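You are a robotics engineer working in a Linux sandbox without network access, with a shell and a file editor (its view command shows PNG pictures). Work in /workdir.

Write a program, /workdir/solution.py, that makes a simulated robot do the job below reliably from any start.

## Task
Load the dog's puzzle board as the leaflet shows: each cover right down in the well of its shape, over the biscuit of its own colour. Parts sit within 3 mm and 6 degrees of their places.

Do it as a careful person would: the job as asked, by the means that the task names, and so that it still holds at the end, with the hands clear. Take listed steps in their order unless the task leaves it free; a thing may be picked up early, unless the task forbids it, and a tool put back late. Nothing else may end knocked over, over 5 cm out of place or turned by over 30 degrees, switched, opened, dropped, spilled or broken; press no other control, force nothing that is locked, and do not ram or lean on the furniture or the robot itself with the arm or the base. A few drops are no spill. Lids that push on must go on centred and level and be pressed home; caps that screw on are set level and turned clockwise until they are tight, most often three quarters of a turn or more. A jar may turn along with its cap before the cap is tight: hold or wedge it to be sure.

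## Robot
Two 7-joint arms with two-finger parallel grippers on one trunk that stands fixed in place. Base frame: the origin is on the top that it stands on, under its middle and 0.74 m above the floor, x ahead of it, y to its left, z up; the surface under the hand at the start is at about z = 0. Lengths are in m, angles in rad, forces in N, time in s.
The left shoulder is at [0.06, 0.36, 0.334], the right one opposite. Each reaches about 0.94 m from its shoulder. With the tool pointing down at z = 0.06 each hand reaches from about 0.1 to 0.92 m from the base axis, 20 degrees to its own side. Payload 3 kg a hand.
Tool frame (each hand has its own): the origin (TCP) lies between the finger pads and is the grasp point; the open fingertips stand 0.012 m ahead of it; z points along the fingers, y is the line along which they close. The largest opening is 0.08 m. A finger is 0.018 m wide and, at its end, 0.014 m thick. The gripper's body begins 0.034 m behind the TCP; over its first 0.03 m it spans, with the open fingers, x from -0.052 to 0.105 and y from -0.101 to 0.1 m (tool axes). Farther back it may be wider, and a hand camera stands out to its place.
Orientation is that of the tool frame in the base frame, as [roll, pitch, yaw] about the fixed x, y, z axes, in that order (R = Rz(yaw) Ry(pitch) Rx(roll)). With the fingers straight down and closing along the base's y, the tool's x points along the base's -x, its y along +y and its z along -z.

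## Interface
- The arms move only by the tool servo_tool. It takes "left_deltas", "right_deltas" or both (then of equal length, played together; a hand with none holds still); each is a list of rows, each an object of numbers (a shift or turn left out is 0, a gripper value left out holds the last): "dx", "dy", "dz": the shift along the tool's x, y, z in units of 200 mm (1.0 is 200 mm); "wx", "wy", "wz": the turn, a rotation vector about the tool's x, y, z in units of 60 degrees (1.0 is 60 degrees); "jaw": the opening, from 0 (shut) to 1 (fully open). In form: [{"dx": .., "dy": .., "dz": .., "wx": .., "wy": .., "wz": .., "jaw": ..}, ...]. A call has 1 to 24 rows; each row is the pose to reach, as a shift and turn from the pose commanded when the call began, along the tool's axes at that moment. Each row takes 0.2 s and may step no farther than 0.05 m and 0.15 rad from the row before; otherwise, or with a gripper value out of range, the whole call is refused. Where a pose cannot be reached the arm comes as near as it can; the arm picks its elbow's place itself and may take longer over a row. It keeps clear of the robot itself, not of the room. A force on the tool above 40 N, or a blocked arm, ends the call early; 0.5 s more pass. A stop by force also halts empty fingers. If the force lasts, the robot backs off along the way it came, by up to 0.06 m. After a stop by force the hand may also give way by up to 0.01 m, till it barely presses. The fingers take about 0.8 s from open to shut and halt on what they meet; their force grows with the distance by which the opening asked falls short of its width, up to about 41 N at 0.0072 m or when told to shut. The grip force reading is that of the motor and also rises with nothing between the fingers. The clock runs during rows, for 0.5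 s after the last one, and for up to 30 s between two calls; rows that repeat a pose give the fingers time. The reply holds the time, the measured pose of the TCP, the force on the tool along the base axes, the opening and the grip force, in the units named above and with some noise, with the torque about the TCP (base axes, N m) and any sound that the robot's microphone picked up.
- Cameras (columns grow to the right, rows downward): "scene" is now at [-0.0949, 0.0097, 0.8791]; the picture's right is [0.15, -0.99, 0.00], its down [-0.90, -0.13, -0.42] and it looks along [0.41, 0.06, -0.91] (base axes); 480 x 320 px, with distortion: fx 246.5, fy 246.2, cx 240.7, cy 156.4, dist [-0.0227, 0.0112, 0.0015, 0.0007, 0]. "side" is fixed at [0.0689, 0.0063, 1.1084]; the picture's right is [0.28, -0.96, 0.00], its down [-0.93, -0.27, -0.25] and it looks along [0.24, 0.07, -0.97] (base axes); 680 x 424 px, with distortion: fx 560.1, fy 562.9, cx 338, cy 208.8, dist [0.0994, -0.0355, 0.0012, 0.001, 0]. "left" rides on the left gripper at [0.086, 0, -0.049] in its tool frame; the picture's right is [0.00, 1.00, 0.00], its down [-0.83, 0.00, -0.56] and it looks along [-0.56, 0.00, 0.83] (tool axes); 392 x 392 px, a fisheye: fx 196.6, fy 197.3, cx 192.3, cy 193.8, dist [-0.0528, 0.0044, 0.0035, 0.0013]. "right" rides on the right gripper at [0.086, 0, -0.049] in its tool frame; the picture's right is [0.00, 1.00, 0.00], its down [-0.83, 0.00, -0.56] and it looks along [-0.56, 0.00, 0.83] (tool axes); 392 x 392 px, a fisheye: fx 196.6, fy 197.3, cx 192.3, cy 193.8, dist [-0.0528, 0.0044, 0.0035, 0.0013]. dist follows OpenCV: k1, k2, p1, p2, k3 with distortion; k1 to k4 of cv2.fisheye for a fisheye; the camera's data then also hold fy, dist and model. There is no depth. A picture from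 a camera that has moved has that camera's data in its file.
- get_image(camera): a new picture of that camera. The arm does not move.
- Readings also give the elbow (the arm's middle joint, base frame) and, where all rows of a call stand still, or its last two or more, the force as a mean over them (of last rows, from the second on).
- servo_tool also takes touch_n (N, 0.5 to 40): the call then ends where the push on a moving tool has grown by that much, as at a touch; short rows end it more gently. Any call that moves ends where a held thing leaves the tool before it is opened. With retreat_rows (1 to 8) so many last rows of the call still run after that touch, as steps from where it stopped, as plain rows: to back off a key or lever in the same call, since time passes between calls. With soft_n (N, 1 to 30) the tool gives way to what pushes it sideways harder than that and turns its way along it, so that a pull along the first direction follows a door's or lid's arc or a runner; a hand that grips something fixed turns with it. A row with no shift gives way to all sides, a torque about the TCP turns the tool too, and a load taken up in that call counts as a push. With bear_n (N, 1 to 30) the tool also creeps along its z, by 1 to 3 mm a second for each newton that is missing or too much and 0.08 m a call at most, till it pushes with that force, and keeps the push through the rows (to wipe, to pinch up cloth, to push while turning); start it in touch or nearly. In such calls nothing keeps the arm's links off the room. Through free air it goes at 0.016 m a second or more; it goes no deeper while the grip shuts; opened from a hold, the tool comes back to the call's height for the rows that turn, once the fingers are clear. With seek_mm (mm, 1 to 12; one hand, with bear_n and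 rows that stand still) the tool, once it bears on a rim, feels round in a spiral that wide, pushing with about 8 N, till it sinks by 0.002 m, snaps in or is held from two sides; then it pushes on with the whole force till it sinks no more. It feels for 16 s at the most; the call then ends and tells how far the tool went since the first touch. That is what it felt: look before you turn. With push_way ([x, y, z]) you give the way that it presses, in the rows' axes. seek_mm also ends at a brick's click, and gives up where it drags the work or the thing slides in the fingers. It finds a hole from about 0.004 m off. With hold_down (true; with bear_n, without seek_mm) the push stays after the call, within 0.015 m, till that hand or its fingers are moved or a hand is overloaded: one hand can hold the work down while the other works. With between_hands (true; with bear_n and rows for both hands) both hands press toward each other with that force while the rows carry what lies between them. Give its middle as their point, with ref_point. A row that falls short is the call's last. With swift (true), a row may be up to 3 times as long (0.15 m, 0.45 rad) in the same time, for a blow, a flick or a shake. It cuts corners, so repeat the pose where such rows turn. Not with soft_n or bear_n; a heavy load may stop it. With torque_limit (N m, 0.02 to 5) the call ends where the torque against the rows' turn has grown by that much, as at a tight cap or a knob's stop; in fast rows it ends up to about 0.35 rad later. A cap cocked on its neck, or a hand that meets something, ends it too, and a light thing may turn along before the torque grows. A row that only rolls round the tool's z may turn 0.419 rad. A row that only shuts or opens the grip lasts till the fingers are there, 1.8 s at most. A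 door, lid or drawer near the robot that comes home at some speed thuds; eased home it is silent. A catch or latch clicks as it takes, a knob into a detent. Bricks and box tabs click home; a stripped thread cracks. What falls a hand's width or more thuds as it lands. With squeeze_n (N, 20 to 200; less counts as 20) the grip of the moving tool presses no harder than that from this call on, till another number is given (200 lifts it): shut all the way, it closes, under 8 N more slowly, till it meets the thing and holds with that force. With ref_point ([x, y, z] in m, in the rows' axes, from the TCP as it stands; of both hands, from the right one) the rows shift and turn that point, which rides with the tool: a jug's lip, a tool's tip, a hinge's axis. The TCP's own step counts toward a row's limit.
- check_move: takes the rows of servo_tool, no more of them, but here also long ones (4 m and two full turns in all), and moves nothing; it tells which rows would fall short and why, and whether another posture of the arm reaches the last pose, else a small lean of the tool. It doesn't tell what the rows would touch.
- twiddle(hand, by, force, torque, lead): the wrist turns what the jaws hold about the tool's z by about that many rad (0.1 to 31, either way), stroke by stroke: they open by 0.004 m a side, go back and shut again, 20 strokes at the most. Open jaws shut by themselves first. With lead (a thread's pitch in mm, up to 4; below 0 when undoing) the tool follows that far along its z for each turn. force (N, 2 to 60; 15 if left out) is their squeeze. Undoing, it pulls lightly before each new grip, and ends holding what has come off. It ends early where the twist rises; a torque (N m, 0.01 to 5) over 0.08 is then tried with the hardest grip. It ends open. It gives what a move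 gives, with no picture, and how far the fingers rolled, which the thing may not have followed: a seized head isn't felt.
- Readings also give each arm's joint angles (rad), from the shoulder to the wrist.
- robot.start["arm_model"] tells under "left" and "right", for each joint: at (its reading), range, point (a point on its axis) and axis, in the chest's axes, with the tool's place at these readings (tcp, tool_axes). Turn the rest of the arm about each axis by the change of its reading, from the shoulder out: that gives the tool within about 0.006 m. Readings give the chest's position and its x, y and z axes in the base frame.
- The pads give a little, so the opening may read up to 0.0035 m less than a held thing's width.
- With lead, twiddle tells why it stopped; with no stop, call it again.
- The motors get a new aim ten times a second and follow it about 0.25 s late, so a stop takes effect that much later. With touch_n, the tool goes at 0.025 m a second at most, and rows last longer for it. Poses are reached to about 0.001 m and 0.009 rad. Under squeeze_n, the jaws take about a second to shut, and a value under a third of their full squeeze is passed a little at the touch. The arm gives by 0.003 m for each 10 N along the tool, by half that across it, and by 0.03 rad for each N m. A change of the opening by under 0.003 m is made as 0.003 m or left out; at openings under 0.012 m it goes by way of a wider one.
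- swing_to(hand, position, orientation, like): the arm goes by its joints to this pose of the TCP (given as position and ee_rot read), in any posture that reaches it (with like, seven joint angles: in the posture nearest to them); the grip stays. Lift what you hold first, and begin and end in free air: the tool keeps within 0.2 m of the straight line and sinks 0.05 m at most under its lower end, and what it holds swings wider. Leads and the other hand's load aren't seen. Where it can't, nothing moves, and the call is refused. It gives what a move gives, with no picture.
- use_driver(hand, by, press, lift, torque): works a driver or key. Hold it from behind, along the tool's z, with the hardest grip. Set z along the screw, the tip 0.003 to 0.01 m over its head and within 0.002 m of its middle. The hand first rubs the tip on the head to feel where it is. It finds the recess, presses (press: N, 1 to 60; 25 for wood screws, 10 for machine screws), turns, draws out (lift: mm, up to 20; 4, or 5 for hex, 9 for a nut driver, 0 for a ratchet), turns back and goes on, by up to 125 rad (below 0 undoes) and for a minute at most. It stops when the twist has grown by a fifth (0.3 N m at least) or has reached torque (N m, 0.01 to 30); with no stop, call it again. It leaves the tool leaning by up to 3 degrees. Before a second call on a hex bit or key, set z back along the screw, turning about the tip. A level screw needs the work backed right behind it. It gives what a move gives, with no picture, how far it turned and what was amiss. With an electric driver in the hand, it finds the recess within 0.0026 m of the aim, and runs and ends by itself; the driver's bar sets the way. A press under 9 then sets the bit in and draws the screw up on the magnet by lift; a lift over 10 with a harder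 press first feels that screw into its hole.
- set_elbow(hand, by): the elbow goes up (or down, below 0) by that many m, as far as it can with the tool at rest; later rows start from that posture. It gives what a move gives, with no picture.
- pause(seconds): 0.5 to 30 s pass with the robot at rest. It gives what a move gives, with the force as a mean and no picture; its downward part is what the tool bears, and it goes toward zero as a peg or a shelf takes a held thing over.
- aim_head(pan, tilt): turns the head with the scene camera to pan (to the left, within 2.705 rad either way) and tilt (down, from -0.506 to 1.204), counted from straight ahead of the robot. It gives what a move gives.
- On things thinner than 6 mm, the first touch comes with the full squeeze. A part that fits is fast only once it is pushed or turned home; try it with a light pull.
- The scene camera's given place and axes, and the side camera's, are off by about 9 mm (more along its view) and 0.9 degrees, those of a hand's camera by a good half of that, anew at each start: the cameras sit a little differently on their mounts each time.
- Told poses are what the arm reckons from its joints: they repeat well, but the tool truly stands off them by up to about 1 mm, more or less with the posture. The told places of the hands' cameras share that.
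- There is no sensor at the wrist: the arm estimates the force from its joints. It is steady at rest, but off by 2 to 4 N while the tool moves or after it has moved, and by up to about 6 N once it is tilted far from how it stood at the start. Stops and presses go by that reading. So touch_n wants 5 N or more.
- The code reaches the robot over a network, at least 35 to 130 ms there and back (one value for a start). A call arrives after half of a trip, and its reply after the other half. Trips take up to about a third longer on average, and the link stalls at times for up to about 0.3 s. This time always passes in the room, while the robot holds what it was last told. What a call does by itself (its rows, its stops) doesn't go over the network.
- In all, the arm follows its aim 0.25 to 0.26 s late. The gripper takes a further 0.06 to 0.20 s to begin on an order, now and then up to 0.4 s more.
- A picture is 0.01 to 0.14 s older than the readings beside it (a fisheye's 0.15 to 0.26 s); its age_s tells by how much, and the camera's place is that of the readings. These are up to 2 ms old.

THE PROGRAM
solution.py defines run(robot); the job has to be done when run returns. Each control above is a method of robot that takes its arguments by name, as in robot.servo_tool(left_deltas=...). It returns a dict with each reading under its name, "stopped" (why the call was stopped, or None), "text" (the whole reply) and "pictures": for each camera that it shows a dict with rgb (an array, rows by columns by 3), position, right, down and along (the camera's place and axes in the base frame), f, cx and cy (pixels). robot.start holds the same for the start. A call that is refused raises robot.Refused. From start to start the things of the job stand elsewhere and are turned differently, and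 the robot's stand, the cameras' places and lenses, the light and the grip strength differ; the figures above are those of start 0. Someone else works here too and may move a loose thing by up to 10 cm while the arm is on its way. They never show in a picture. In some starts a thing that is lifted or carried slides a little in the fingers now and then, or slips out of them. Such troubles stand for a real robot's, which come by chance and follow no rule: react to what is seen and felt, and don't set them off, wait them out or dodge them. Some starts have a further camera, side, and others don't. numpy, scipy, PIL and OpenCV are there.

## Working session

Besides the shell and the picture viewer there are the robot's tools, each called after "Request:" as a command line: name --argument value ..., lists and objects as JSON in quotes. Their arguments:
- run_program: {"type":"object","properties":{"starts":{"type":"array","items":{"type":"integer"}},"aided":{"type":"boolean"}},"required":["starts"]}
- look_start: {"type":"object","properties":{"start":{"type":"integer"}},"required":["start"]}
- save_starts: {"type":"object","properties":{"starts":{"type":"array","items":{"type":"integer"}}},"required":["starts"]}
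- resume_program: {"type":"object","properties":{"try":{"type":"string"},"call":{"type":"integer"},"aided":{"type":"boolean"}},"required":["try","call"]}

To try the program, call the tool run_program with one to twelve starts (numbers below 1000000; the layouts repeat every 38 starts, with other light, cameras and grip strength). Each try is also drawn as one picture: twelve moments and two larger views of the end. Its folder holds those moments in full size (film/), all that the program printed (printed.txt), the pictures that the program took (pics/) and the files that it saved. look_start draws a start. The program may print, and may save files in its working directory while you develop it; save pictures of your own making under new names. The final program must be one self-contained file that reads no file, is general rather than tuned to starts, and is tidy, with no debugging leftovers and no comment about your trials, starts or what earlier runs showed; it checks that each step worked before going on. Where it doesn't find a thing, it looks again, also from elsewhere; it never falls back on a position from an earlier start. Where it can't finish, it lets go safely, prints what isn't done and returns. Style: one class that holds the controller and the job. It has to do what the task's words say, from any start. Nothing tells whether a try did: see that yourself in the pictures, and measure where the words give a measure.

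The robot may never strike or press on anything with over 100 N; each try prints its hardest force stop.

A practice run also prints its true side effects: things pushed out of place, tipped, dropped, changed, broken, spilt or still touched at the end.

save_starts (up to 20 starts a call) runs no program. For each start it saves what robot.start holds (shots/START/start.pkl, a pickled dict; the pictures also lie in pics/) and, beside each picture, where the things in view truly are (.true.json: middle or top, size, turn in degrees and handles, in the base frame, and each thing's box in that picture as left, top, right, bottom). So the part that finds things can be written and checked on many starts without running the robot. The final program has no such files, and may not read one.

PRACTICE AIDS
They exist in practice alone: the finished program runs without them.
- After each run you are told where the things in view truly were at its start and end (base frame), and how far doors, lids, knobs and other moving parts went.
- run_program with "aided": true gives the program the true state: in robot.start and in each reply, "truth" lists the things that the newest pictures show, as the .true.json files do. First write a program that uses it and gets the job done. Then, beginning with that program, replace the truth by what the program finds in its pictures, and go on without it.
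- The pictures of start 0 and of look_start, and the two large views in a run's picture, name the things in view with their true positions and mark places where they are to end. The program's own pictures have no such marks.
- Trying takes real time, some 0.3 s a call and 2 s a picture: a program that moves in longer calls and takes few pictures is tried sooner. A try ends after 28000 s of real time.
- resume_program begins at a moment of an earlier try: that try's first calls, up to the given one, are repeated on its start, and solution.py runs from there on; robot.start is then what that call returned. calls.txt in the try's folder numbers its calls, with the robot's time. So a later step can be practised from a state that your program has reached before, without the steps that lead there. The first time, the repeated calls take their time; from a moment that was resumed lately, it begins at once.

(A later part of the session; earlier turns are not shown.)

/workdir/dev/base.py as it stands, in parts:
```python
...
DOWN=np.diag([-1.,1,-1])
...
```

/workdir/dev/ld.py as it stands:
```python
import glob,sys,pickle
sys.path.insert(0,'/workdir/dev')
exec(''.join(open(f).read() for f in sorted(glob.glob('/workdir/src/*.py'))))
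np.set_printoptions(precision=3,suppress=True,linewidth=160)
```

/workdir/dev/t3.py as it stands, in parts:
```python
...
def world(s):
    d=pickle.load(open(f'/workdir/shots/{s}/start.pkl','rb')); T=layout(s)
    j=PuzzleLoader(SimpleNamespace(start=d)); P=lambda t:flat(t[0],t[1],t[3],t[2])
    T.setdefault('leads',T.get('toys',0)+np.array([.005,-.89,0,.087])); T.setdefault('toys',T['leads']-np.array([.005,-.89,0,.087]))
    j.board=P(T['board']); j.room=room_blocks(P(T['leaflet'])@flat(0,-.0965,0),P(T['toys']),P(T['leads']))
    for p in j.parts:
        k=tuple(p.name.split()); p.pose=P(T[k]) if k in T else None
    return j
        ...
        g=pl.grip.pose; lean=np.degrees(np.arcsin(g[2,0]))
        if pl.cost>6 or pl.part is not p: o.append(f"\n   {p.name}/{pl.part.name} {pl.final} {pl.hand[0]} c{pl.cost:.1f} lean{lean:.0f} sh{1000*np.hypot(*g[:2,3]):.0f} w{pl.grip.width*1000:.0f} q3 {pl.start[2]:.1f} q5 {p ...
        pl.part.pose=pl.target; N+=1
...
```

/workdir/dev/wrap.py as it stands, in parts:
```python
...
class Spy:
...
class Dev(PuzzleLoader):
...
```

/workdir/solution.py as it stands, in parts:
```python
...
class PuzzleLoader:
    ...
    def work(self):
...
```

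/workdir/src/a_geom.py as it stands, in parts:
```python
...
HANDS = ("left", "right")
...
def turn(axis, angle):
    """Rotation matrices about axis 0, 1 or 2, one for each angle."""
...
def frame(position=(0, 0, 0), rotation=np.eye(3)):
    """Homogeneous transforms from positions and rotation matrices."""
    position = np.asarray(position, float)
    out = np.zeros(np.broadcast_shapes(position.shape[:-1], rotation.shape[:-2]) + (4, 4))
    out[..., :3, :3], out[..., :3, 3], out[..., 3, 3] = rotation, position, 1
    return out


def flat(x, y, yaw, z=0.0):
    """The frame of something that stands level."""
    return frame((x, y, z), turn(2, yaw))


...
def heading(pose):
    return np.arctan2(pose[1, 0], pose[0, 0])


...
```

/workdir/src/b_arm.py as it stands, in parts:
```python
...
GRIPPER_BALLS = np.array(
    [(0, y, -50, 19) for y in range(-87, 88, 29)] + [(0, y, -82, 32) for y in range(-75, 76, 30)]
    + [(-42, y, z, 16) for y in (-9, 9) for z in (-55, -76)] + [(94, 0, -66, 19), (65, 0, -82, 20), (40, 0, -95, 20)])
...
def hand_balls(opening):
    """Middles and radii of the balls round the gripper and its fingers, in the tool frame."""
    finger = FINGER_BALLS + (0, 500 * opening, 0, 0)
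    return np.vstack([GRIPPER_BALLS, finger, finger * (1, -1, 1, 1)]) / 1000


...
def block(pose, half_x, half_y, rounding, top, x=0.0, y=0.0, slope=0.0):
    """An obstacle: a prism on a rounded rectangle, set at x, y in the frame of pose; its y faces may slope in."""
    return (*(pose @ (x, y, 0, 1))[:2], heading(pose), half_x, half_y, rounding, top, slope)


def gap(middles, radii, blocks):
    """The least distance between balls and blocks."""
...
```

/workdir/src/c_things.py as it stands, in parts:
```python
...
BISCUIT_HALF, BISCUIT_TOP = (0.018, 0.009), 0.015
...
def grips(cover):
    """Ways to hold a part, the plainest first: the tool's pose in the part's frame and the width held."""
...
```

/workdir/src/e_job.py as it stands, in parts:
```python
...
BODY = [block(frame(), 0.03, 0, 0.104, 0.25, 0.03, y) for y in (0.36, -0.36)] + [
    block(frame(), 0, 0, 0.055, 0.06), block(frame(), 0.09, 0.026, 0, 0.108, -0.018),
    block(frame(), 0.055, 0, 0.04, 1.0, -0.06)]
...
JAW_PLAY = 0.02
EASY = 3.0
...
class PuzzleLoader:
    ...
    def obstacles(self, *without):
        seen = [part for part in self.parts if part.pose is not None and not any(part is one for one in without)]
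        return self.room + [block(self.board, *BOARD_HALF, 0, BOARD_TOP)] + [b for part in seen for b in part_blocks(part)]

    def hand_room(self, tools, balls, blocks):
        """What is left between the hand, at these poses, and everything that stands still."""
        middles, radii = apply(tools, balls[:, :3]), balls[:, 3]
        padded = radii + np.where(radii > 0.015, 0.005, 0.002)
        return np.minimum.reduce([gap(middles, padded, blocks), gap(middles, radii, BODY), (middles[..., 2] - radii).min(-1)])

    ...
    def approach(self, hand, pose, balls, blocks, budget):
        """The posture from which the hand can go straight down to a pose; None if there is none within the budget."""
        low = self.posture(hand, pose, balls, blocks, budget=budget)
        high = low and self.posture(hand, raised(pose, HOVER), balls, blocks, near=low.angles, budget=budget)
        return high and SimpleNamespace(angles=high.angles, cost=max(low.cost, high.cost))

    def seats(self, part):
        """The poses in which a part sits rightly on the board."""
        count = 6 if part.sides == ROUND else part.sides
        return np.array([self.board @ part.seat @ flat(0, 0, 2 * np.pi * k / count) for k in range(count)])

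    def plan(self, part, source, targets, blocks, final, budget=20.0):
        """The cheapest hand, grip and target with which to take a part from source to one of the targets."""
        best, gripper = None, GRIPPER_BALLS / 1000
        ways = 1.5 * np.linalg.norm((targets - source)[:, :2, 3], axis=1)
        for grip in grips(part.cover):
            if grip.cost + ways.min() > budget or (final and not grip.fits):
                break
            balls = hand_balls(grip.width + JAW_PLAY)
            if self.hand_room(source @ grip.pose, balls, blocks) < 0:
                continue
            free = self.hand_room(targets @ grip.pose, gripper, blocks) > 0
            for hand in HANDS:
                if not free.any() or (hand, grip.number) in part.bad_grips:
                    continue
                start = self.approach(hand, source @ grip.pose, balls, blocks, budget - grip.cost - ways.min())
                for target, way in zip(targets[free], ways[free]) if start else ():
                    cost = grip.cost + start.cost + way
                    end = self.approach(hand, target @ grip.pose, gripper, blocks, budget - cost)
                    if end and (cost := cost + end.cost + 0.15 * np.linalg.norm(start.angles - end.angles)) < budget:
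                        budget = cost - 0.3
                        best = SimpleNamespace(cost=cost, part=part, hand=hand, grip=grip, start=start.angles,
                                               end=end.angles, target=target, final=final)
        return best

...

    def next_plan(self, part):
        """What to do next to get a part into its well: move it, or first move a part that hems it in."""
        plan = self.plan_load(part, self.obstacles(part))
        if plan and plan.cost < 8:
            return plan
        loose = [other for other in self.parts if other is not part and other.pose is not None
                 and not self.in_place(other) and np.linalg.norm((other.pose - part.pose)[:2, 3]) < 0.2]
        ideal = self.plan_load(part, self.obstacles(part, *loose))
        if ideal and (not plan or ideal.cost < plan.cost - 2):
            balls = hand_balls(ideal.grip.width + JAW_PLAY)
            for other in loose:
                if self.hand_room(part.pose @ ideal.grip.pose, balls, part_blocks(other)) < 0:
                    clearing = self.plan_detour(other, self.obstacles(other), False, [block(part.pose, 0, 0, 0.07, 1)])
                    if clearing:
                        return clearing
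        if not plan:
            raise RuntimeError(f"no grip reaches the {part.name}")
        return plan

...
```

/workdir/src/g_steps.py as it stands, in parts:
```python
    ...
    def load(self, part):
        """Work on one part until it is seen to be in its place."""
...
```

View /workdir/v/a.png

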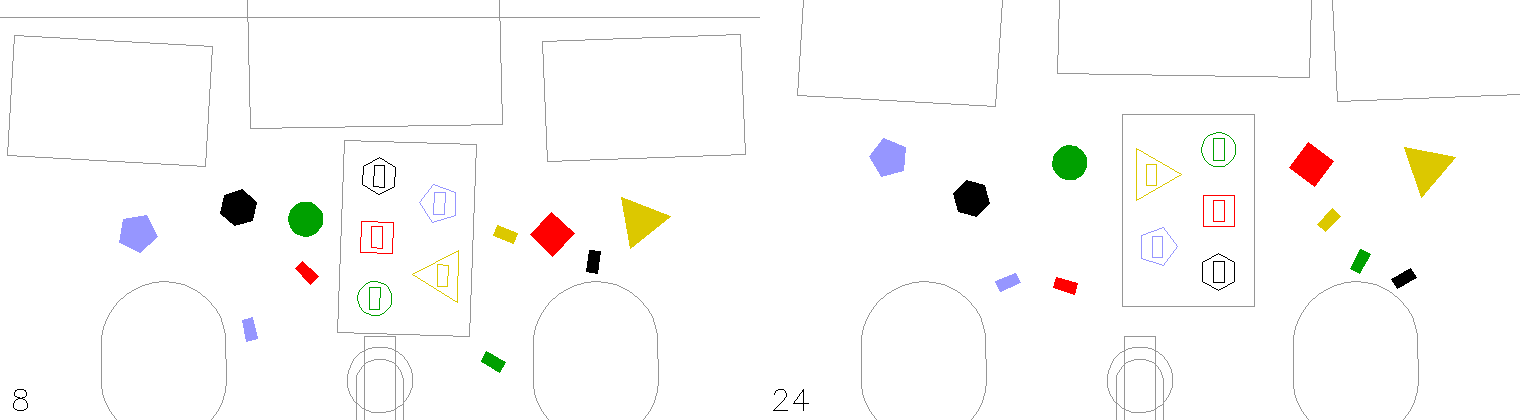

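```bash
cd /workdir; export OMP_NUM_THREADS=1; python - <<'E'
s=open('src/e_job.py').read()
a=s.index("    def plan(self, part, source"); b=s.index("    def next_plan")
s=s[:a]+'''    def plan(self, part, source, targets, blocks, final, budget, tolls=0.0):
        """The cheapest hand, grip and target with which to take a part from source to one of the targets."""
        best, gripper = None, GRIPPER_BALLS / 1000
        ways = 1.5 * np.linalg.norm((targets - source)[:, :2, 3], axis=1) + tolls
        targets, ways = targets[np.argsort(ways)], np.sort(ways)
        for grip in grips(part.cover):
            if grip.cost + ways[0] > budget or (final and not grip.fits):
                break
            balls = hand_balls(grip.width + JAW_PLAY)
            if self.hand_room(source @ grip.pose, balls, blocks) < 0:
                continue
            free = self.hand_room(targets @ grip.pose, gripper, blocks) > 0
            for hand in HANDS:
                if not free.any() or (hand, grip.number) in part.bad_grips:
                    continue
                start = self.approach(hand, source @ grip.pose, balls, blocks, budget - grip.cost - ways[0])
                for target, way in zip(targets[free], ways[free]) if start else ():
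                    cost = grip.cost + start.cost + way
                    end = cost < budget and self.approach(hand, target @ grip.pose, gripper, blocks, budget - cost)
                    if end and (cost := cost + end.cost + 0.15 * np.linalg.norm(start.angles - end.angles)) < budget:
                        budget = cost - 0.3
                        best = SimpleNamespace(cost=cost, part=part, hand=hand, grip=grip, start=start.angles,
                                               end=end.angles, target=target, final=final)
        return best

    def plan_detour(self, part, blocks, budget, away_from=()):
        """A plan that sets a part down on a free spot: away from something, or else handy for its well."""
        spots = np.array(list(product(np.arange(0.15, 0.6, 0.02), np.arange(-0.54, 0.55, 0.02), [0.0])))
        spots = spots[gap(spots[:, None], 0.11, BODY + list(away_from)) > 0]
        room = gap(spots[:, None], np.linalg.norm(part.foot[0]), blocks)
        ways = np.linalg.norm(spots - part.pose[:3, 3], axis=1)
        tried, targets, tolls = [], [], []
        for index in np.argsort(ways - 4 * np.minimum(room, 0.06)):
            spot = spots[index]
            if room[index] < 0.018 or any(np.linalg.norm(spot - old) < 0.055 for old in tried):
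                continue
            tried.append(spot)
            for yaw in heading(part.pose) + np.radians([0, 45, 90, 135]):
                pose, toll = flat(*spot[:2], yaw), 0.0
                if not away_from:
                    onward = self.plan(part, pose, self.seats(part), blocks, True, 6.0)
                    toll = onward.cost if onward else 8 + 8 * np.linalg.norm(spot - self.board[:3, 3]) + 9 * (ways[index] < 0.05)
                targets += [pose, pose @ flat(0, 0, np.pi)]
                tolls += [toll, toll]
            if np.count_nonzero(np.array(tolls) < EASY) >= 48:
                break
        return self.plan(part, part.pose, np.array(targets), blocks, False, budget, np.array(tolls)) if targets else None

    def plan_load(self, part, blocks):
        """Straight into the well where that is easy, else by way of a better grip."""
        direct = self.plan(part, part.pose, self.seats(part), blocks, True, 8.0)
        if direct and direct.cost < EASY + 1:
            return direct
        return self.plan_detour(part, blocks, direct.cost if direct else 25.0) or direct

'''+s[b:]
s=s.replace("plan.cost < 8:\n            return plan","plan.cost < 9:\n            return plan")
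s=s.replace("self.plan_detour(other, self.obstacles(other), False, [block(part.pose, 0, 0, 0.07, 1)])","self.plan_detour(other, self.obstacles(other), 8.0, [block(part.pose, 0, 0, 0.07, 1)])")
open('src/e_job.py','w').write(s)
E
sed -i 's/pl.cost>6 or/pl.cost>7.5 or/' dev/t3.py
(python dev/t3.py $(seq 0 18) > v/t3a.txt 2>&1 &) ; python dev/t3.py $(seq 19 37) > v/t3b.txt 2>&1; sleep 25; cat v/t3a.txt v/t3b.txt
```

```text
0 2.4s 12
1 1.2s 11
2 3.3s 13
3 1.8s 12
4 1.8s 12
5 1.5s 11
6 1.3s 11
7 1.8s 12
8 7.3s 15 
   black biscuit/red cover False l c1.4 lean0 sh0 w22 q3 0.8 q5 -0.8 
   black biscuit/black biscuit False r c10.9 lean-15 sh10 w18 q3 1.2 q5 2.2 
   green biscuit/green biscuit False r c10.2 lean-15 sh0 w18 q3 -0.6 q5 -2.5 
   white biscuit/white biscuit False r c7.6 lean40 sh5 w36 q3 0.9 q5 0.2
9 1.6s 12
10 4.2s 12
11 1.5s 11
12 2.1s 12
13 1.3s 11
14 1.7s 11
15 2.8s 12
16 3.0s 12
17 1.8s 11
18 1.7s 11
19 1.9s 12
20 2.5s 13
21 0.6s 10
22 0.6s 10
23 1.7s 12
24 3.5s 13
25 1.9s 12
26 1.6s 12
27 1.7s 12 
   black biscuit/black biscuit False l c8.4 lean-34 sh10 w36 q3 0.8 q5 -0.1
28 1.9s 12 
   green biscuit/green biscuit False r c7.6 lean-15 sh5 w36 q3 -0.4 q5 0.4
29 2.1s 13
30 2.5s 12
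31 3.3s 13
32 1.7s 12
33 2.4s 12
34 4.5s 15
35 3.4s 12
36 1.3s 11
37 0.6s 10
```

```bash
cd /workdir; cat > dev/wrap_run.py <<'E'
def run(robot):
    import contextlib, io
    spy=Spy(robot); t0=time.process_time(); out=io.StringIO()
    try:
        with contextlib.redirect_stdout(out):
            job=Dev(spy); spy.job=job
            try: job.work()
            except Exception: traceback.print_exc(file=out)
    finally:
        pickle.dump(spy.log,open('log.pkl','wb')); open('dev.txt','w').write(out.getvalue())
        print('\n'.join([l[:150] for l in out.getvalue().split('\n') if l and l[0] not in ' ['][-8:]))
        print('cpu',round(time.process_time()-t0),'calls',spy.n,'pics',len(spy.log))
E
cat src/*.py dev/wrap.py dev/wrap_truth.py dev/wrap_run.py > solution.py
```

```text
(no output)
```

Request:
run_program --starts '[46,62,65,66,72,69]' --aided true

```text
start 46: the program ran to its end; ended at 511 s after 332 calls; force stops 0; side effects: none; picture: runs/016_start46/film.png
truly, at the start (base frame, m): puzzle board middle [0.236, -0.045, 0.013], turned -2.0 degrees; bone biscuit middle [0.03, -0.189, 0.008], turned -121.0 degrees; round cover middle [0.268, 0.124, 0.028], turned 100.0 degrees; bone biscuit middle [0.179, 0.122, 0.008], turned -135.0 degrees; square cover middle [0.243, -0.287, 0.028], turned -133.0 degrees; bone biscuit middle [0.197, -0.356, 0.008], turned 173.0 degrees; six-sided cover middle [0.287, 0.236, 0.028], turned -72.0 degrees; bone biscuit middle [0.242, -0.209, 0.008], turned 68.0 degrees; three-sided cover middle [0.267, -0.447, 0.028], turned -171.0 degrees; bone biscuit middle [0.084, 0.217, 0.008], turned -167.0 degrees; five-sided cover middle [0.243, 0.407, 0.028], turned 27.0 degrees; leaflet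 middle [0.519, 0.008, 0.133], turned -89.0 degrees; dog toys carton middle [0.465, 0.45, 0.045], turned -93.0 degrees; dog leads carton middle [0.47, -0.44, 0.045], turned -88.0 degrees
truly, at the end (base frame, m): puzzle board middle [0.236, -0.045, 0.013], turned -2.0 degrees; bone biscuit middle [0.03, -0.188, 0.008], turned -121.0 degrees; round cover middle [0.136, 0.008, 0.044], turned 117.0 degrees; bone biscuit middle [0.238, 0.004, 0.016], turned 178.0 degrees; square cover middle [0.238, 0.004, 0.044], turned -2.0 degrees; bone biscuit middle [0.341, 0.001, 0.016], turned -2.0 degrees; six-sided cover middle [0.34, 0.001, 0.044], turned -2.0 degrees; bone biscuit middle [0.174, -0.105, 0.016], turned -2.0 degrees; three-sided cover middle [0.185, -0.111, 0.044], turned -122.0 degrees; bone biscuit middle [0.295, -0.1, 0.016], turned 178.0 degrees; five-sided cover middle [0.291, -0.098, 0.044], turned 70.0 degrees
the right arm has no clear way
the right arm has no clear way
the right arm has no clear way
the right arm has no clear way
the right arm has no clear way
the right arm has no clear way
the right arm has no clear way
Not in place: green biscuit
cpu 68 calls 332 pics 43

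start 62: the program ran to its end; ended at 373 s after 287 calls; force stops 0; side effects: none; picture: runs/016_start62/film.png
truly, at the start (base frame, m): puzzle board middle [0.282, -0.081, 0.013], turned -180.0 degrees; bone biscuit middle [0.197, -0.367, 0.008], turned 151.0 degrees; round cover middle [0.362, 0.117, 0.028], turned 173.0 degrees; bone biscuit middle [0.157, 0.124, 0.008], turned 73.0 degrees; square cover middle [0.359, -0.286, 0.028], turned -37.0 degrees; bone biscuit middle [0.169, -0.44, 0.008], turned 121.0 degrees; six-sided cover middle [0.302, 0.281, 0.028], turned 15.0 degrees; bone biscuit middle [0.266, -0.315, 0.008], turned 135.0 degrees; three-sided cover middle [0.358, -0.491, 0.028], turned -161.0 degrees; bone biscuit middle [0.163, 0.22, 0.008], turned 113.0 degrees; five-sided cover middle [0.372, 0.416, 0.028], turned -148.0 degrees; leaflet middle [0.604, -0.074, 0.133], turned -91.0 degrees; dog leads carton middle [0.57, -0.49, 0.045], turned -88.0 degrees; dog toys carton middle [0.565, 0.4, 0.045], turned -93.0 degrees
truly, at the end (base frame, m): puzzle board middle [0.282, -0.081, 0.013], turned -180.0 degrees; bone biscuit middle [0.385, -0.131, 0.016], turned 180.0 degrees; round cover middle [0.384, -0.13, 0.044], turned 180.0 degrees; bone biscuit middle [0.282, -0.131, 0.016], turned -1.0 degrees; square cover middle [0.282, -0.131, 0.044], turned -90.0 degrees; bone biscuit middle [0.181, -0.131, 0.016], turned -180.0 degrees; six-sided cover middle [0.18, -0.131, 0.044], turned 60.0 degrees; bone biscuit middle [0.342, -0.019, 0.016], turned -180.0 degrees; three-sided cover middle [0.353, -0.012, 0.044], turned -60.0 degrees; bone biscuit middle [0.222, -0.029, 0.016], turned 0.0 degrees;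 five-sided cover middle [0.223, -0.032, 0.044], turned 180.0 degrees
the green biscuit slipped out of the fingers
The board is loaded.
cpu 7 calls 287 pics 45

start 65: the program ran to its end; ended at 354 s after 286 calls; force stops 0; side effects: none; picture: runs/016_start65/film.png
truly, at the start (base frame, m): puzzle board middle [0.385, -0.005, 0.013], turned -88.0 degrees; bone biscuit middle [0.2, -0.231, 0.008], turned -79.0 degrees; round cover middle [0.42, 0.202, 0.028], turned -88.0 degrees; bone biscuit middle [0.176, 0.088, 0.008], turned 68.0 degrees; square cover middle [0.355, -0.271, 0.028], turned -52.0 degrees; bone biscuit middle [0.166, -0.314, 0.008], turned -51.0 degrees; six-sided cover middle [0.402, 0.299, 0.028], turned -93.0 degrees; bone biscuit middle [0.234, -0.117, 0.008], turned 157.0 degrees; three-sided cover middle [0.39, -0.445, 0.028], turned 144.0 degrees; bone biscuit middle [0.249, 0.223, 0.008], turned -27.0 degrees; five-sided cover middle [0.407, 0.463, 0.028], turned 64.0 degrees; leaflet middle [0.619, 0.007, 0.133], turned -90.0 degrees; dog leads carton middle [0.62, -0.44, 0.045], turned -88.0 degrees; dog toys carton middle [0.615, 0.45, 0.045], turned -93.0 degrees
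truly, at the end (base frame, m): puzzle board middle [0.384, -0.005, 0.013], turned -88.0 degrees; bone biscuit middle [0.431, 0.1, 0.016], turned -88.0 degrees; round cover middle [0.43, 0.099, 0.044], turned -88.0 degrees; bone biscuit middle [0.434, -0.003, 0.016], turned 92.0 degrees; square cover middle [0.435, -0.004, 0.044], turned -88.0 degrees; bone biscuit middle [0.438, -0.106, 0.016], turned -88.0 degrees; six-sided cover middle [0.438, -0.106, 0.044], turned -88.0 degrees; bone biscuit middle [0.321, 0.052, 0.016], turned -88.0 degrees; three-sided cover middle [0.333, 0.054, 0.044], turned -88.0 degrees; bone biscuit middle [0.335, -0.066, 0.016], turned 92.0 degrees; five-sided cover middle [0.335, -0.064, 0.044], turned -16.0 degrees
the yellow biscuit slipped out of the fingers
The board is loaded.
cpu 4 calls 286 pics 46

start 66: the program ran to its end; ended at 349 s after 268 calls; force stops 0; side effects: none; picture: runs/016_start66/film.png
truly, at the start (base frame, m): puzzle board middle [0.373, -0.106, 0.013], turned -85.0 degrees; bone biscuit middle [0.416, -0.422, 0.008], turned -140.0 degrees; round cover middle [0.449, 0.126, 0.028], turned -98.0 degrees; bone biscuit middle [0.311, 0.165, 0.008], turned -164.0 degrees; square cover middle [0.377, -0.346, 0.028], turned -63.0 degrees; bone biscuit middle [0.318, -0.566, 0.008], turned -125.0 degrees; six-sided cover middle [0.367, 0.237, 0.028], turned -96.0 degrees; bone biscuit middle [0.274, -0.369, 0.008], turned 138.0 degrees; three-sided cover middle [0.4, -0.509, 0.028], turned 100.0 degrees; bone biscuit middle [0.131, 0.141, 0.008], turned 125.0 degrees; five-sided cover middle [0.244, 0.304, 0.028], turned -139.0 degrees; dog toys carton middle [0.565, 0.35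, 0.045], turned -93.0 degrees; dog leads carton middle [0.57, -0.54, 0.045], turned -88.0 degrees; leaflet middle [0.621, -0.095, 0.133], turned -90.0 degrees
truly, at the end (base frame, m): puzzle board middle [0.372, -0.106, 0.013], turned -85.0 degrees; bone biscuit middle [0.414, -0.001, 0.016], turned 95.0 degrees; round cover middle [0.413, 0.0, 0.044], turned -85.0 degrees; bone biscuit middle [0.422, -0.101, 0.016], turned 95.0 degrees; square cover middle [0.422, -0.102, 0.044], turned -85.0 degrees; bone biscuit middle [0.431, -0.203, 0.016], turned -84.0 degrees; six-sided cover middle [0.432, -0.203, 0.044], turned -86.0 degrees; bone biscuit middle [0.305, -0.053, 0.016], turned 95.0 degrees; three-sided cover middle [0.297, -0.04, 0.044], turned 35.0 degrees; bone biscuit middle [0.326, -0.171, 0.016], turned 95.0 degrees; five-sided cover middle [0.326, -0.167, 0.044], turned -13.0 degrees
The board is loaded.
cpu 5 calls 268 pics 41

start 72: the program ran to its end; ended at 397 s after 308 calls; force stops 0; side effects: none; picture: runs/016_start72/film.png
truly, at the start (base frame, m): puzzle board middle [0.312, -0.022, 0.013], turned -159.0 degrees; bone biscuit middle [0.198, -0.356, 0.008], turned -118.0 degrees; round cover middle [0.347, 0.222, 0.028], turned 86.0 degrees; bone biscuit middle [0.234, 0.246, 0.008], turned -120.0 degrees; square cover middle [0.401, -0.25, 0.028], turned -80.0 degrees; bone biscuit middle [0.222, -0.422, 0.008], turned -129.0 degrees; six-sided cover middle [0.342, 0.322, 0.028], turned 51.0 degrees; bone biscuit middle [0.299, -0.261, 0.008], turned -136.0 degrees; three-sided cover middle [0.371, -0.35, 0.028], turned -109.0 degrees; bone biscuit middle [0.118, 0.256, 0.008], turned -49.0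 degrees; five-sided cover middle [0.243, 0.319, 0.028], turned -13.0 degrees; dog toys carton middle [0.565, 0.45, 0.045], turned -93.0 degrees; leaflet middle [0.619, 0.0, 0.133], turned -90.0 degrees; dog leads carton middle [0.57, -0.44, 0.045], turned -88.0 degrees
truly, at the end (base frame, m): puzzle board middle [0.312, -0.022, 0.013], turned -159.0 degrees; bone biscuit middle [0.425, -0.031, 0.016], turned -159.0 degrees; round cover middle [0.426, -0.032, 0.044], turned 21.0 degrees; bone biscuit middle [0.33, -0.068, 0.016], turned -159.0 degrees; square cover middle [0.33, -0.069, 0.044], turned -159.0 degrees; bone biscuit middle [0.234, -0.105, 0.016], turned -159.0 degrees; six-sided cover middle [0.235, -0.105, 0.044], turned 21.0 degrees; bone biscuit middle [0.346, 0.058, 0.016], turned -159.0 degrees; three-sided cover middle [0.35, 0.045, 0.044], turned -159.0 degrees; bone biscuit middle [0.236, 0.005, 0.016], turned 21.0 degrees; five-sided cover middle [0.234, 0.007, 0.044], turned 57.0 degrees
The board is loaded.
cpu 7 calls 308 pics 47

start 69: the program ran to its end; ended at 353 s after 265 calls; force stops 0; side effects: none; picture: runs/016_start69/film.png
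truly, at the start (base frame, m): puzzle board middle [0.358, -0.138, 0.013], turned -164.0 degrees; bone biscuit middle [0.187, -0.332, 0.008], turned 67.0 degrees; round cover middle [0.338, 0.091, 0.028], turned -30.0 degrees; bone biscuit middle [0.106, -0.068, 0.008], turned 0.0 degrees; square cover middle [0.387, -0.361, 0.028], turned -67.0 degrees; bone biscuit middle [0.304, -0.618, 0.008], turned -80.0 degrees; six-sided cover middle [0.441, 0.141, 0.028], turned -70.0 degrees; bone biscuit middle [0.263, -0.398, 0.008], turned 41.0 degrees; three-sided cover middle [0.395, -0.563, 0.028], turned 162.0 degrees; bone biscuit middle [0.34, 0.187, 0.008], turned -37.0 degrees; five-sided cover middle [0.423, 0.345, 0.028], turned -79.0 degrees; dog toys carton middle [0.615, 0.3, 0.045], turned -93.0 degrees; leaflet middle [0.669, -0.15, 0.133], turned -90.0 degrees; dog leads carton middle [0.62, -0.59, 0.045], turned -88.0 degrees
truly, at the end (base frame, m): puzzle board middle [0.358, -0.138, 0.013], turned -164.0 degrees; bone biscuit middle [0.156, -0.414, 0.008], turned 65.0 degrees; round cover middle [0.47, -0.157, 0.044], turned -44.0 degrees; bone biscuit middle [0.371, -0.186, 0.016], turned -165.0 degrees; square cover middle [0.372, -0.187, 0.044], turned -164.0 degrees; bone biscuit middle [0.274, -0.214, 0.016], turned 16.0 degrees; six-sided cover middle [0.274, -0.214, 0.044], turned -164.0 degrees; bone biscuit middle [0.399, -0.062, 0.016], turned 16.0 degrees; three-sided cover middle [0.408, -0.052, 0.044], turned -44.0 degrees; bone biscuit middle [0.286, -0.105, 0.016], turned -164.0 degrees; five-sided cover middle [0.287, -0.108, 0.044], turned -164.0 degrees
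no grip reaches the green biscuit
no grip reaches the green biscuit
no grip reaches the green biscuit
no grip reaches the green biscuit
no grip reaches the green biscuit
no grip reaches the green biscuit
no grip reaches the green biscuit
Not in place: green biscuit
cpu 24 calls 265 pics 41
```

```bash
cd /workdir; for s in 46 69; do echo == $s; cat runs/016_start$s/dev.txt | cut -c1-170 | uniq | head -42; done; for s in 62 65 66 72; do echo == $s;  grep -v "down: left [1-3]\.\|in hand: shift \[ *-\?[01]\.[0-9 ]  *-\?[01]\.[0-9 ]  *-\?[01]\.[0-9 ]\] turn -\?[01]\.. tilt 0" runs/016_start$s/dev.txt | cut -c1-170 | grep -B1 -v "^\[" ; done
```

```text
== 46
[28] t=37 red cover left final=False cost 1.4 lean 0 w22 sh0
   [43] down: left 2.0 [-1.0, -0.9, 1.5] opening 0.0209
[47] t=66 black biscuit right final=False cost 10.9 lean -15 w18 sh10
the right arm has no clear way
[50] t=73 black biscuit left final=False cost 11.6 lean -34 w18 sh10
   [66] down: left 5.3 [0.9, -0.4, 0.1] opening 0.017
[70] t=104 black biscuit right final=True cost 1.3 lean 0 w18 sh0
   in hand: shift [-1.1 -0.5  0.4] turn 0.1 tilt 1
   [89] down: left 2.9 [-0.1, -1.2, 3.1] opening 0.0168
[93] t=137 red biscuit right final=True cost 1.2 lean 0 w18 sh0
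   in hand: shift [ 0.4 -0.4  0.2] turn -0.1 tilt 0
   [108] down: left 2.9 [-0.2, -0.1, 2.9] opening 0.017
[112] t=162 green biscuit right final=False cost 10.2 lean -15 w18 sh0
the right arm has no clear way
[113] t=166 green biscuit right final=False cost 10.0 lean -15 w18 sh0
the right arm has no clear way
[114] t=170 green biscuit right final=False cost 10.5 lean -15 w18 sh5
the right arm has no clear way
[115] t=175 green biscuit right final=False cost 10.5 lean -15 w18 sh5
the right arm has no clear way
[116] t=179 green biscuit left final=False cost 10.8 lean 30 w18 sh0
the left arm has no clear way
[120] t=189 green biscuit right final=False cost 10.9 lean -15 w18 sh10
the right arm has no clear way
[121] t=193 green biscuit right final=False cost 11.2 lean -15 w18 sh10
the right arm has no clear way
[122] t=198 green biscuit right final=False cost 11.0 lean 15 w18 sh10
the right arm has no clear way
[123] t=202 green biscuit right final=False cost 11.6 lean -15 w18 sh5
the right arm has no clear way
[124] t=206 green biscuit left final=False cost 11.5 lean 30 w18 sh5
the left arm has no clear way
[125] t=210 green biscuit left final=False cost 11.8 lean 30 w18 sh10
the left arm has no clear way
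[126] t=214 green biscuit right final=False cost 12.1 lean 30 w36 sh5
the right arm has no clear way
   [140] down: left 1.8 [-0.4, 0.0, 0.0] opening 0.0358
[142] t=243 green biscuit right final=False cost 10.6 lean -15 w18 sh0
the right arm has no clear way
[143] t=247 green biscuit right final=False cost 10.3 lean 15 w18 sh10
the right arm has no clear way
[144] t=251 white biscuit right final=False cost 7.6 lean 40 w36 sh5
== 69
[27] t=34 black biscuit right final=False cost 2.3 lean 0 w18 sh0
   [40] down: left 2.0 [0.9, 1.1, 0.6] opening 0.0167
[44] t=57 black biscuit left final=True cost 0.9 lean 0 w18 sh0
   in hand: shift [-0.2  0.2 -0.3] turn 0.2 tilt 0
   [61] down: left 3.0 [-1.7, -0.2, 0.4] opening 0.0167
[65] t=84 red biscuit left final=True cost 2.7 lean 0 w18 sh0
   in hand: shift [ 1.4 -0.   0.1] turn -0.9 tilt 0
   [80] down: left 3.1 [-1.0, 1.5, 0.0] opening 0.0167
[84] t=111 green biscuit left final=False cost 5.6 lean -34 w36 sh0
the fingers didn't close on the green biscuit
[96] t=129 green biscuit left final=False cost 5.6 lean -34 w36 sh0
   [100] TRUTH moved green biscuit 88 mm from [ 0.187 -0.332  0.   ] to [ 0.156 -0.414  0.   ] turn -2 tilt 0
no grip reaches the green biscuit
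[100] t=133 white biscuit left final=True cost 1.6 lean 0 w18 sh0
   in hand: shift [-0.1 -0.1 -0.4] turn -0.1 tilt 0
   [116] down: left 3.1 [-2.8, 0.8, -1.4] opening 0.0167
[120] t=175 yellow biscuit left final=False cost 3.9 lean 30 w18 sh0
   [133] down: left 1.9 [-1.0, -1.8, 1.6] opening 0.0173
[137] t=199 yellow biscuit left final=True cost 1.0 lean 0 w18 sh0
   in hand: shift [ 0.3 -0.4 -0.2] turn -0.2 tilt 0
   [151] down: left 3.0 [-1.4, 0.5, -1.8] opening 0.0167
[155] t=219 black cover left final=True cost 1.2 lean 0 w22 sh0
   in hand: shift [ 0.1  0.1 -0.2] turn 0.1 tilt 0
   [169] down: left 2.9 [-2.5, 0.6, -1.4] opening 0.0209
[173] t=240 red cover left final=True cost 1.1 lean 0 w22 sh0
   in hand: shift [-1.   0.2 -0.4] turn 0.6 tilt 0
   [189] down: left 2.8 [0.3, 1.3, -0.6] opening 0.0209
[193] t=264 green cover right final=True cost 1.0 lean 0 w22 sh0
   in hand: shift [-0.8  0.5  0.4] turn 0.0 tilt 0
   [210] down: left 11.3 [2.1, 2.7, -0.3] opening 0.0209
   in hand: shift [-0.6 -0.   0.9] turn 0.0 tilt 1
   [215] down: left 3.1 [0.1, 1.9, 0.2] opening 0.0209
[219] t=294 white cover left final=True cost 1.5 lean 0 w22 sh0
   in hand: shift [-0.6 -0.2 -0.5] turn -0.4 tilt 0
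   [236] down: left 3.0 [-0.2, 1.1, -1.8] opening 0.0207
[240] t=321 yellow cover right final=True cost 1.5 lean 0 w22 sh0
   in hand: shift [-0.3 -0.7 -0.3] turn 0.4 tilt 0
   [259] down: left 3.0 [-1.1, 0.6, 1.1] opening 0.0209
Not in place: green biscuit
== 62
[66] t=89 red biscuit right final=True cost 2.1 lean 0 w18 sh0
   in hand: shift [-0.1  0.2 -0.2] turn -1.0 tilt 2
[87] t=117 green biscuit right final=False cost 5.4 lean 50 w18 sh0
   [99] STOP servo_tool stopped in row 10 (right hand): the held thing left the tool; the commanded pose is now the measured one
the green biscuit slipped out of the fingers
--
[142] t=189 white biscuit right final=True cost 1.1 lean 0 w18 sh0
   in hand: shift [ 0.  -0.1  1.8] turn -0.2 tilt 1
--
[263] t=341 yellow cover right final=True cost 2.1 lean 0 w22 sh0
The board is loaded.
== 65
[143] t=181 yellow biscuit left final=True cost 1.2 lean 0 w18 sh0
   [155] STOP servo_tool stopped in row 3 (left hand): the held thing left the tool; the commanded pose is now the measured one
the yellow biscuit slipped out of the fingers
--
[182] t=232 black cover left final=True cost 1.5 lean 0 w22 sh0
   [197] down: left 10.5 [-0.9, -0.1, 1.3] opening 0.0209
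   in hand: shift [-0.5  0.7  0.6] turn 0.1 tilt 1
--
[262] t=320 yellow cover right final=True cost 1.9 lean 0 w22 sh0
The board is loaded.
== 66
[27] t=34 black biscuit right final=True cost 1.9 lean 0 w18 sh0
   in hand: shift [0.3 0.4 0. ] turn 0.1 tilt 1
--
[144] t=192 yellow biscuit left final=True cost 0.8 lean 0 w18 sh0
   [158] down: left 5.7 [-0.7, -0.7, 0.9] opening 0.0166
--
[184] t=240 red cover left final=True cost 1.0 lean 0 w22 sh0
   in hand: shift [-0.2  0.3  0.9] turn 3.7 tilt 1
--
[245] t=317 yellow cover right final=True cost 2.1 lean 0 w22 sh0
   in hand: shift [-1.4  0.6 -0.2] turn -0.1 tilt 1
The board is loaded.
== 72
[136] t=173 white biscuit right final=False cost 5.3 lean -34 w18 sh5
   [147] down: left 13.0 [1.2, -0.2, -0.1] opening 0.0173
--
[283] t=362 yellow cover left final=True cost 1.6 lean 0 w22 sh0
The board is loaded.
```

```bash
cd /workdir; sed -n 84,101p runs/016_start69/calls.txt | cut -c1-220; python - <<'E'
exec(open('/workdir/dev/ld.py').read())
L=pickle.load(open('runs/016_start69/log.pkl','rb'))
for i,e in enumerate(L):
    if 80<e['n']<105: print(i,e['n'],e['cam'],e['tag'],e['state']['left_position'],e['state']['left_opening'],[(t['centre'],t['yaw']) for t in e['truth'] if t['name']=='bone biscuit'])
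E
ls runs/016_start69/pics | head -60 | tr '\n' ' '
```

```text
84 110.8 s get_image
85 112.8 s servo_tool
86 116.1 s swing_to
87 119.3 s swing_to
88 120.5 s swing_to
89 121.5 s pause
90 121.7 s get_image
91 122.5 s servo_tool
92 122.6 s check_move
93 124.8 s servo_tool
94 127.0 s servo_tool
95 128.2 s servo_tool
96 129.3 s servo_tool
97 131.3 s servo_tool
98 132.1 s swing_to
99 133.2 s pause
100 133.3 s get_image
101 152.1 s servo_tool
14 84 left ['photo', 'inspect', 'put', 'load'] [0.3714, -0.1861, 0.0795] 0.0219 [([0.187, -0.332, 0.008], 67.0), ([0.371, -0.186, 0.016], -165.0), ([0.274, -0.214, 0.016], 16.0), ([0.263, -0.398, 0.008], 41.0), ([0.34, 0.187, 0.008], -37.0)]
15 90 left ['photo', 'inspect', 'take', 'take'] [0.1868, -0.3324, 0.0684] 0.0559 [([0.187, -0.332, 0.008], 67.0), ([0.371, -0.186, 0.016], -165.0), ([0.274, -0.214, 0.016], 16.0), ([0.263, -0.398, 0.008], 41.0), ([0.34, 0.187, 0.008], -37.0)]
16 100 left ['photo', 'inspect', 'take', 'take'] [0.1869, -0.3324, 0.0681] 0.056 [([0.156, -0.414, 0.008], 65.0), ([0.371, -0.186, 0.016], -165.0), ([0.274, -0.214, 0.016], 16.0), ([0.263, -0.398, 0.008], 41.0), ([0.34, 0.187, 0.008], -37.0)]
000_left.json 000_left.png 000_right.json 000_right.png 000_scene.json 000_scene.png 000_side.json 000_side.png 007_scene.json 007_scene.png 010_left.json 010_left.png 014_left.json 014_left.png 018_left.json 018_left.png 025_right.json 025_right.png 029_right.json 029_right.png 032_right.json 032_right.png 039_right.json 039_right.png 053_right.json 053_right.png 062_left.json 062_left.png 071_left.json 071_left.png 079_left.json 079_left.png 085_left.json 085_left.png 095_left.json 095_left.png 102_left.json 102_left.png 109_left.json 109_left.png 121_left.json 121_left.png 127_left.json 127_left.png 137_left.json 137_left.png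 144_left.json 144_left.png 150_left.json 150_left.png 163_left.json 163_left.png 168_left.json 168_left.png 177_left.json 177_left.png 183_left.json 183_left.png 188_left.json 188_left.png 
```

```bash
cd /workdir; export OMP_NUM_THREADS=1; cat dev/base.py | head -50; cat > dev/t6.py <<'E'
exec(open('/workdir/dev/t3.py').read().split("if __name__")[0])
j=world(31)
for p in j.parts[:2]: p.pose=j.board@p.seat
p=j.parts[2]; p.pose=flat(0.156,-0.414,np.radians(65)); bl=j.obstacles(p)
out=[]
for yaw,skew,lean,shift in product(range(0,360,90),(0,12,-12,24,-24),np.radians([0,15,-15,30,-34,40,50,60,70]),(0,.005,-.005,.01,-.01,.013,-.013)):
    z=0.003+0.012*np.cos(lean)+0.009*abs(np.sin(lean)); w=2*BISCUIT_HALF[not yaw%180>0]
    pose=p.pose@flat(0,0,np.radians(yaw+skew))@frame((shift,0,z),turn(1,lean)@DOWN)
    b=hand_balls(w+JAW_PLAY); r=j.hand_room(pose,b,bl)
    if r>-.004:
        a=[j.approach(h,pose,b,bl,20) for h in HANDS]
        out.append((round(r*1000,1),yaw,skew,round(np.degrees(lean)),shift,[x and round(x.cost,1) for x in a]))
for o in sorted(out,key=lambda o:-o[0])[:30]: print(o)
E
python dev/t6.py
```

```text
import numpy as np, pickle, time
from scipy.spatial.transform import Rotation as Rot
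DOWN=np.diag([-1.,1,-1])
def Rz(a): return Rot.from_euler('z',a).as_matrix()
def Ry(a): return Rot.from_euler('y',a).as_matrix()
def Rx(a): return Rot.from_euler('x',a).as_matrix()
class J:
    def __init__(s,robot):
        s.r=robot; s.last=robot.start; s.log=[]
    def pose(s,h):
        return np.array(s.last[h+'_position']), Rot.from_euler('xyz',s.last[h+'_ee_rot']).as_matrix()
    def rows(s,h,p,R,jaw=None,step=0.04):
        p0,R0=s.pose(h)
        d=R0.T@(np.array(p)-p0); w=Rot.from_matrix(R0.T@R).as_rotvec()
        n=max(1,int(np.ceil(max(np.linalg.norm(d)/step,np.linalg.norm(w)/0.14))))
        rows=[]
        for i in range(1,n+1):
            a=d*i/n/0.2; b=w*i/n/(np.pi/3)
            r=dict(dx=a[0],dy=a[1],dz=a[2],wx=b[0],wy=b[1],wz=b[2])
            if jaw is not None: r['jaw']=jaw
            rows.append({k:float(v) for k,v in r.items()})
        return rows
    def rep(s,h,p,R,tag=''):
        p1,R1=s.pose(h)
        print(tag,h,np.round(p,4),'err',np.round((p1-p)*1000,1),np.round(Rot.from_matrix(R1@R.T).as_rotvec()*1000),s.last['stopped'],s.last[h+'_contact_force'],s.last[h+'_opening'],s.last['t'])
    def move(s,h,p,R,jaw=None,step=0.04,**kw):
        while True:
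            rows=s.rows(h,p,R,jaw,step)
            s.last=s.r.servo_tool(**{h+'_deltas':rows[:24]},**kw)
            s.rep(h,p,R)
            if len(rows)<=24 or s.last['stopped']: break
    def jaw(s,h,j,**kw):
        s.last=s.r.servo_tool(**{h+'_deltas':[dict(jaw=j)]},**kw); print('jaw',j,s.last[h+'_opening'],s.last[h+'_grip_force'],s.last['t'])
    def pic(s,c,tag):
        o=s.r.get_image(camera=c)
        s.log.append((tag,c,o,s.last)); return o
    def swing(s,h,p,R,like=None):
        try:
            kw={} if like is None else dict(like=[float(v) for v in like])
            s.last=s.r.swing_to(hand=h,position=[float(v) for v in p],orientation=[float(v) for v in Rot.from_matrix(R).as_euler('xyz')],**kw)
            s.rep(h,p,R,'swing'); print('   q',s.last[h+'_joint angles'],s.last[h+'_elbow'])
        except s.r.Refused as e: print('refused',e)
    def check(s,h,p,R):
        o=s.r.check_move(**{h+'_deltas':s.rows(h,p,R,step=10)[-1:]}); print('check',h,p,{k:v for k,v in o.items() if k not in('truth','pictures')})
(np.float64(-1.2), 90, 0, -34, -0.013, [None, None])
(np.float64(-1.8), 90, -12, -34, -0.013, [None, None])
(np.float64(-3.3), 90, 12, -34, -0.013, [None, None])
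(np.float64(-3.9), 90, -24, -34, -0.013, [None, None])
```

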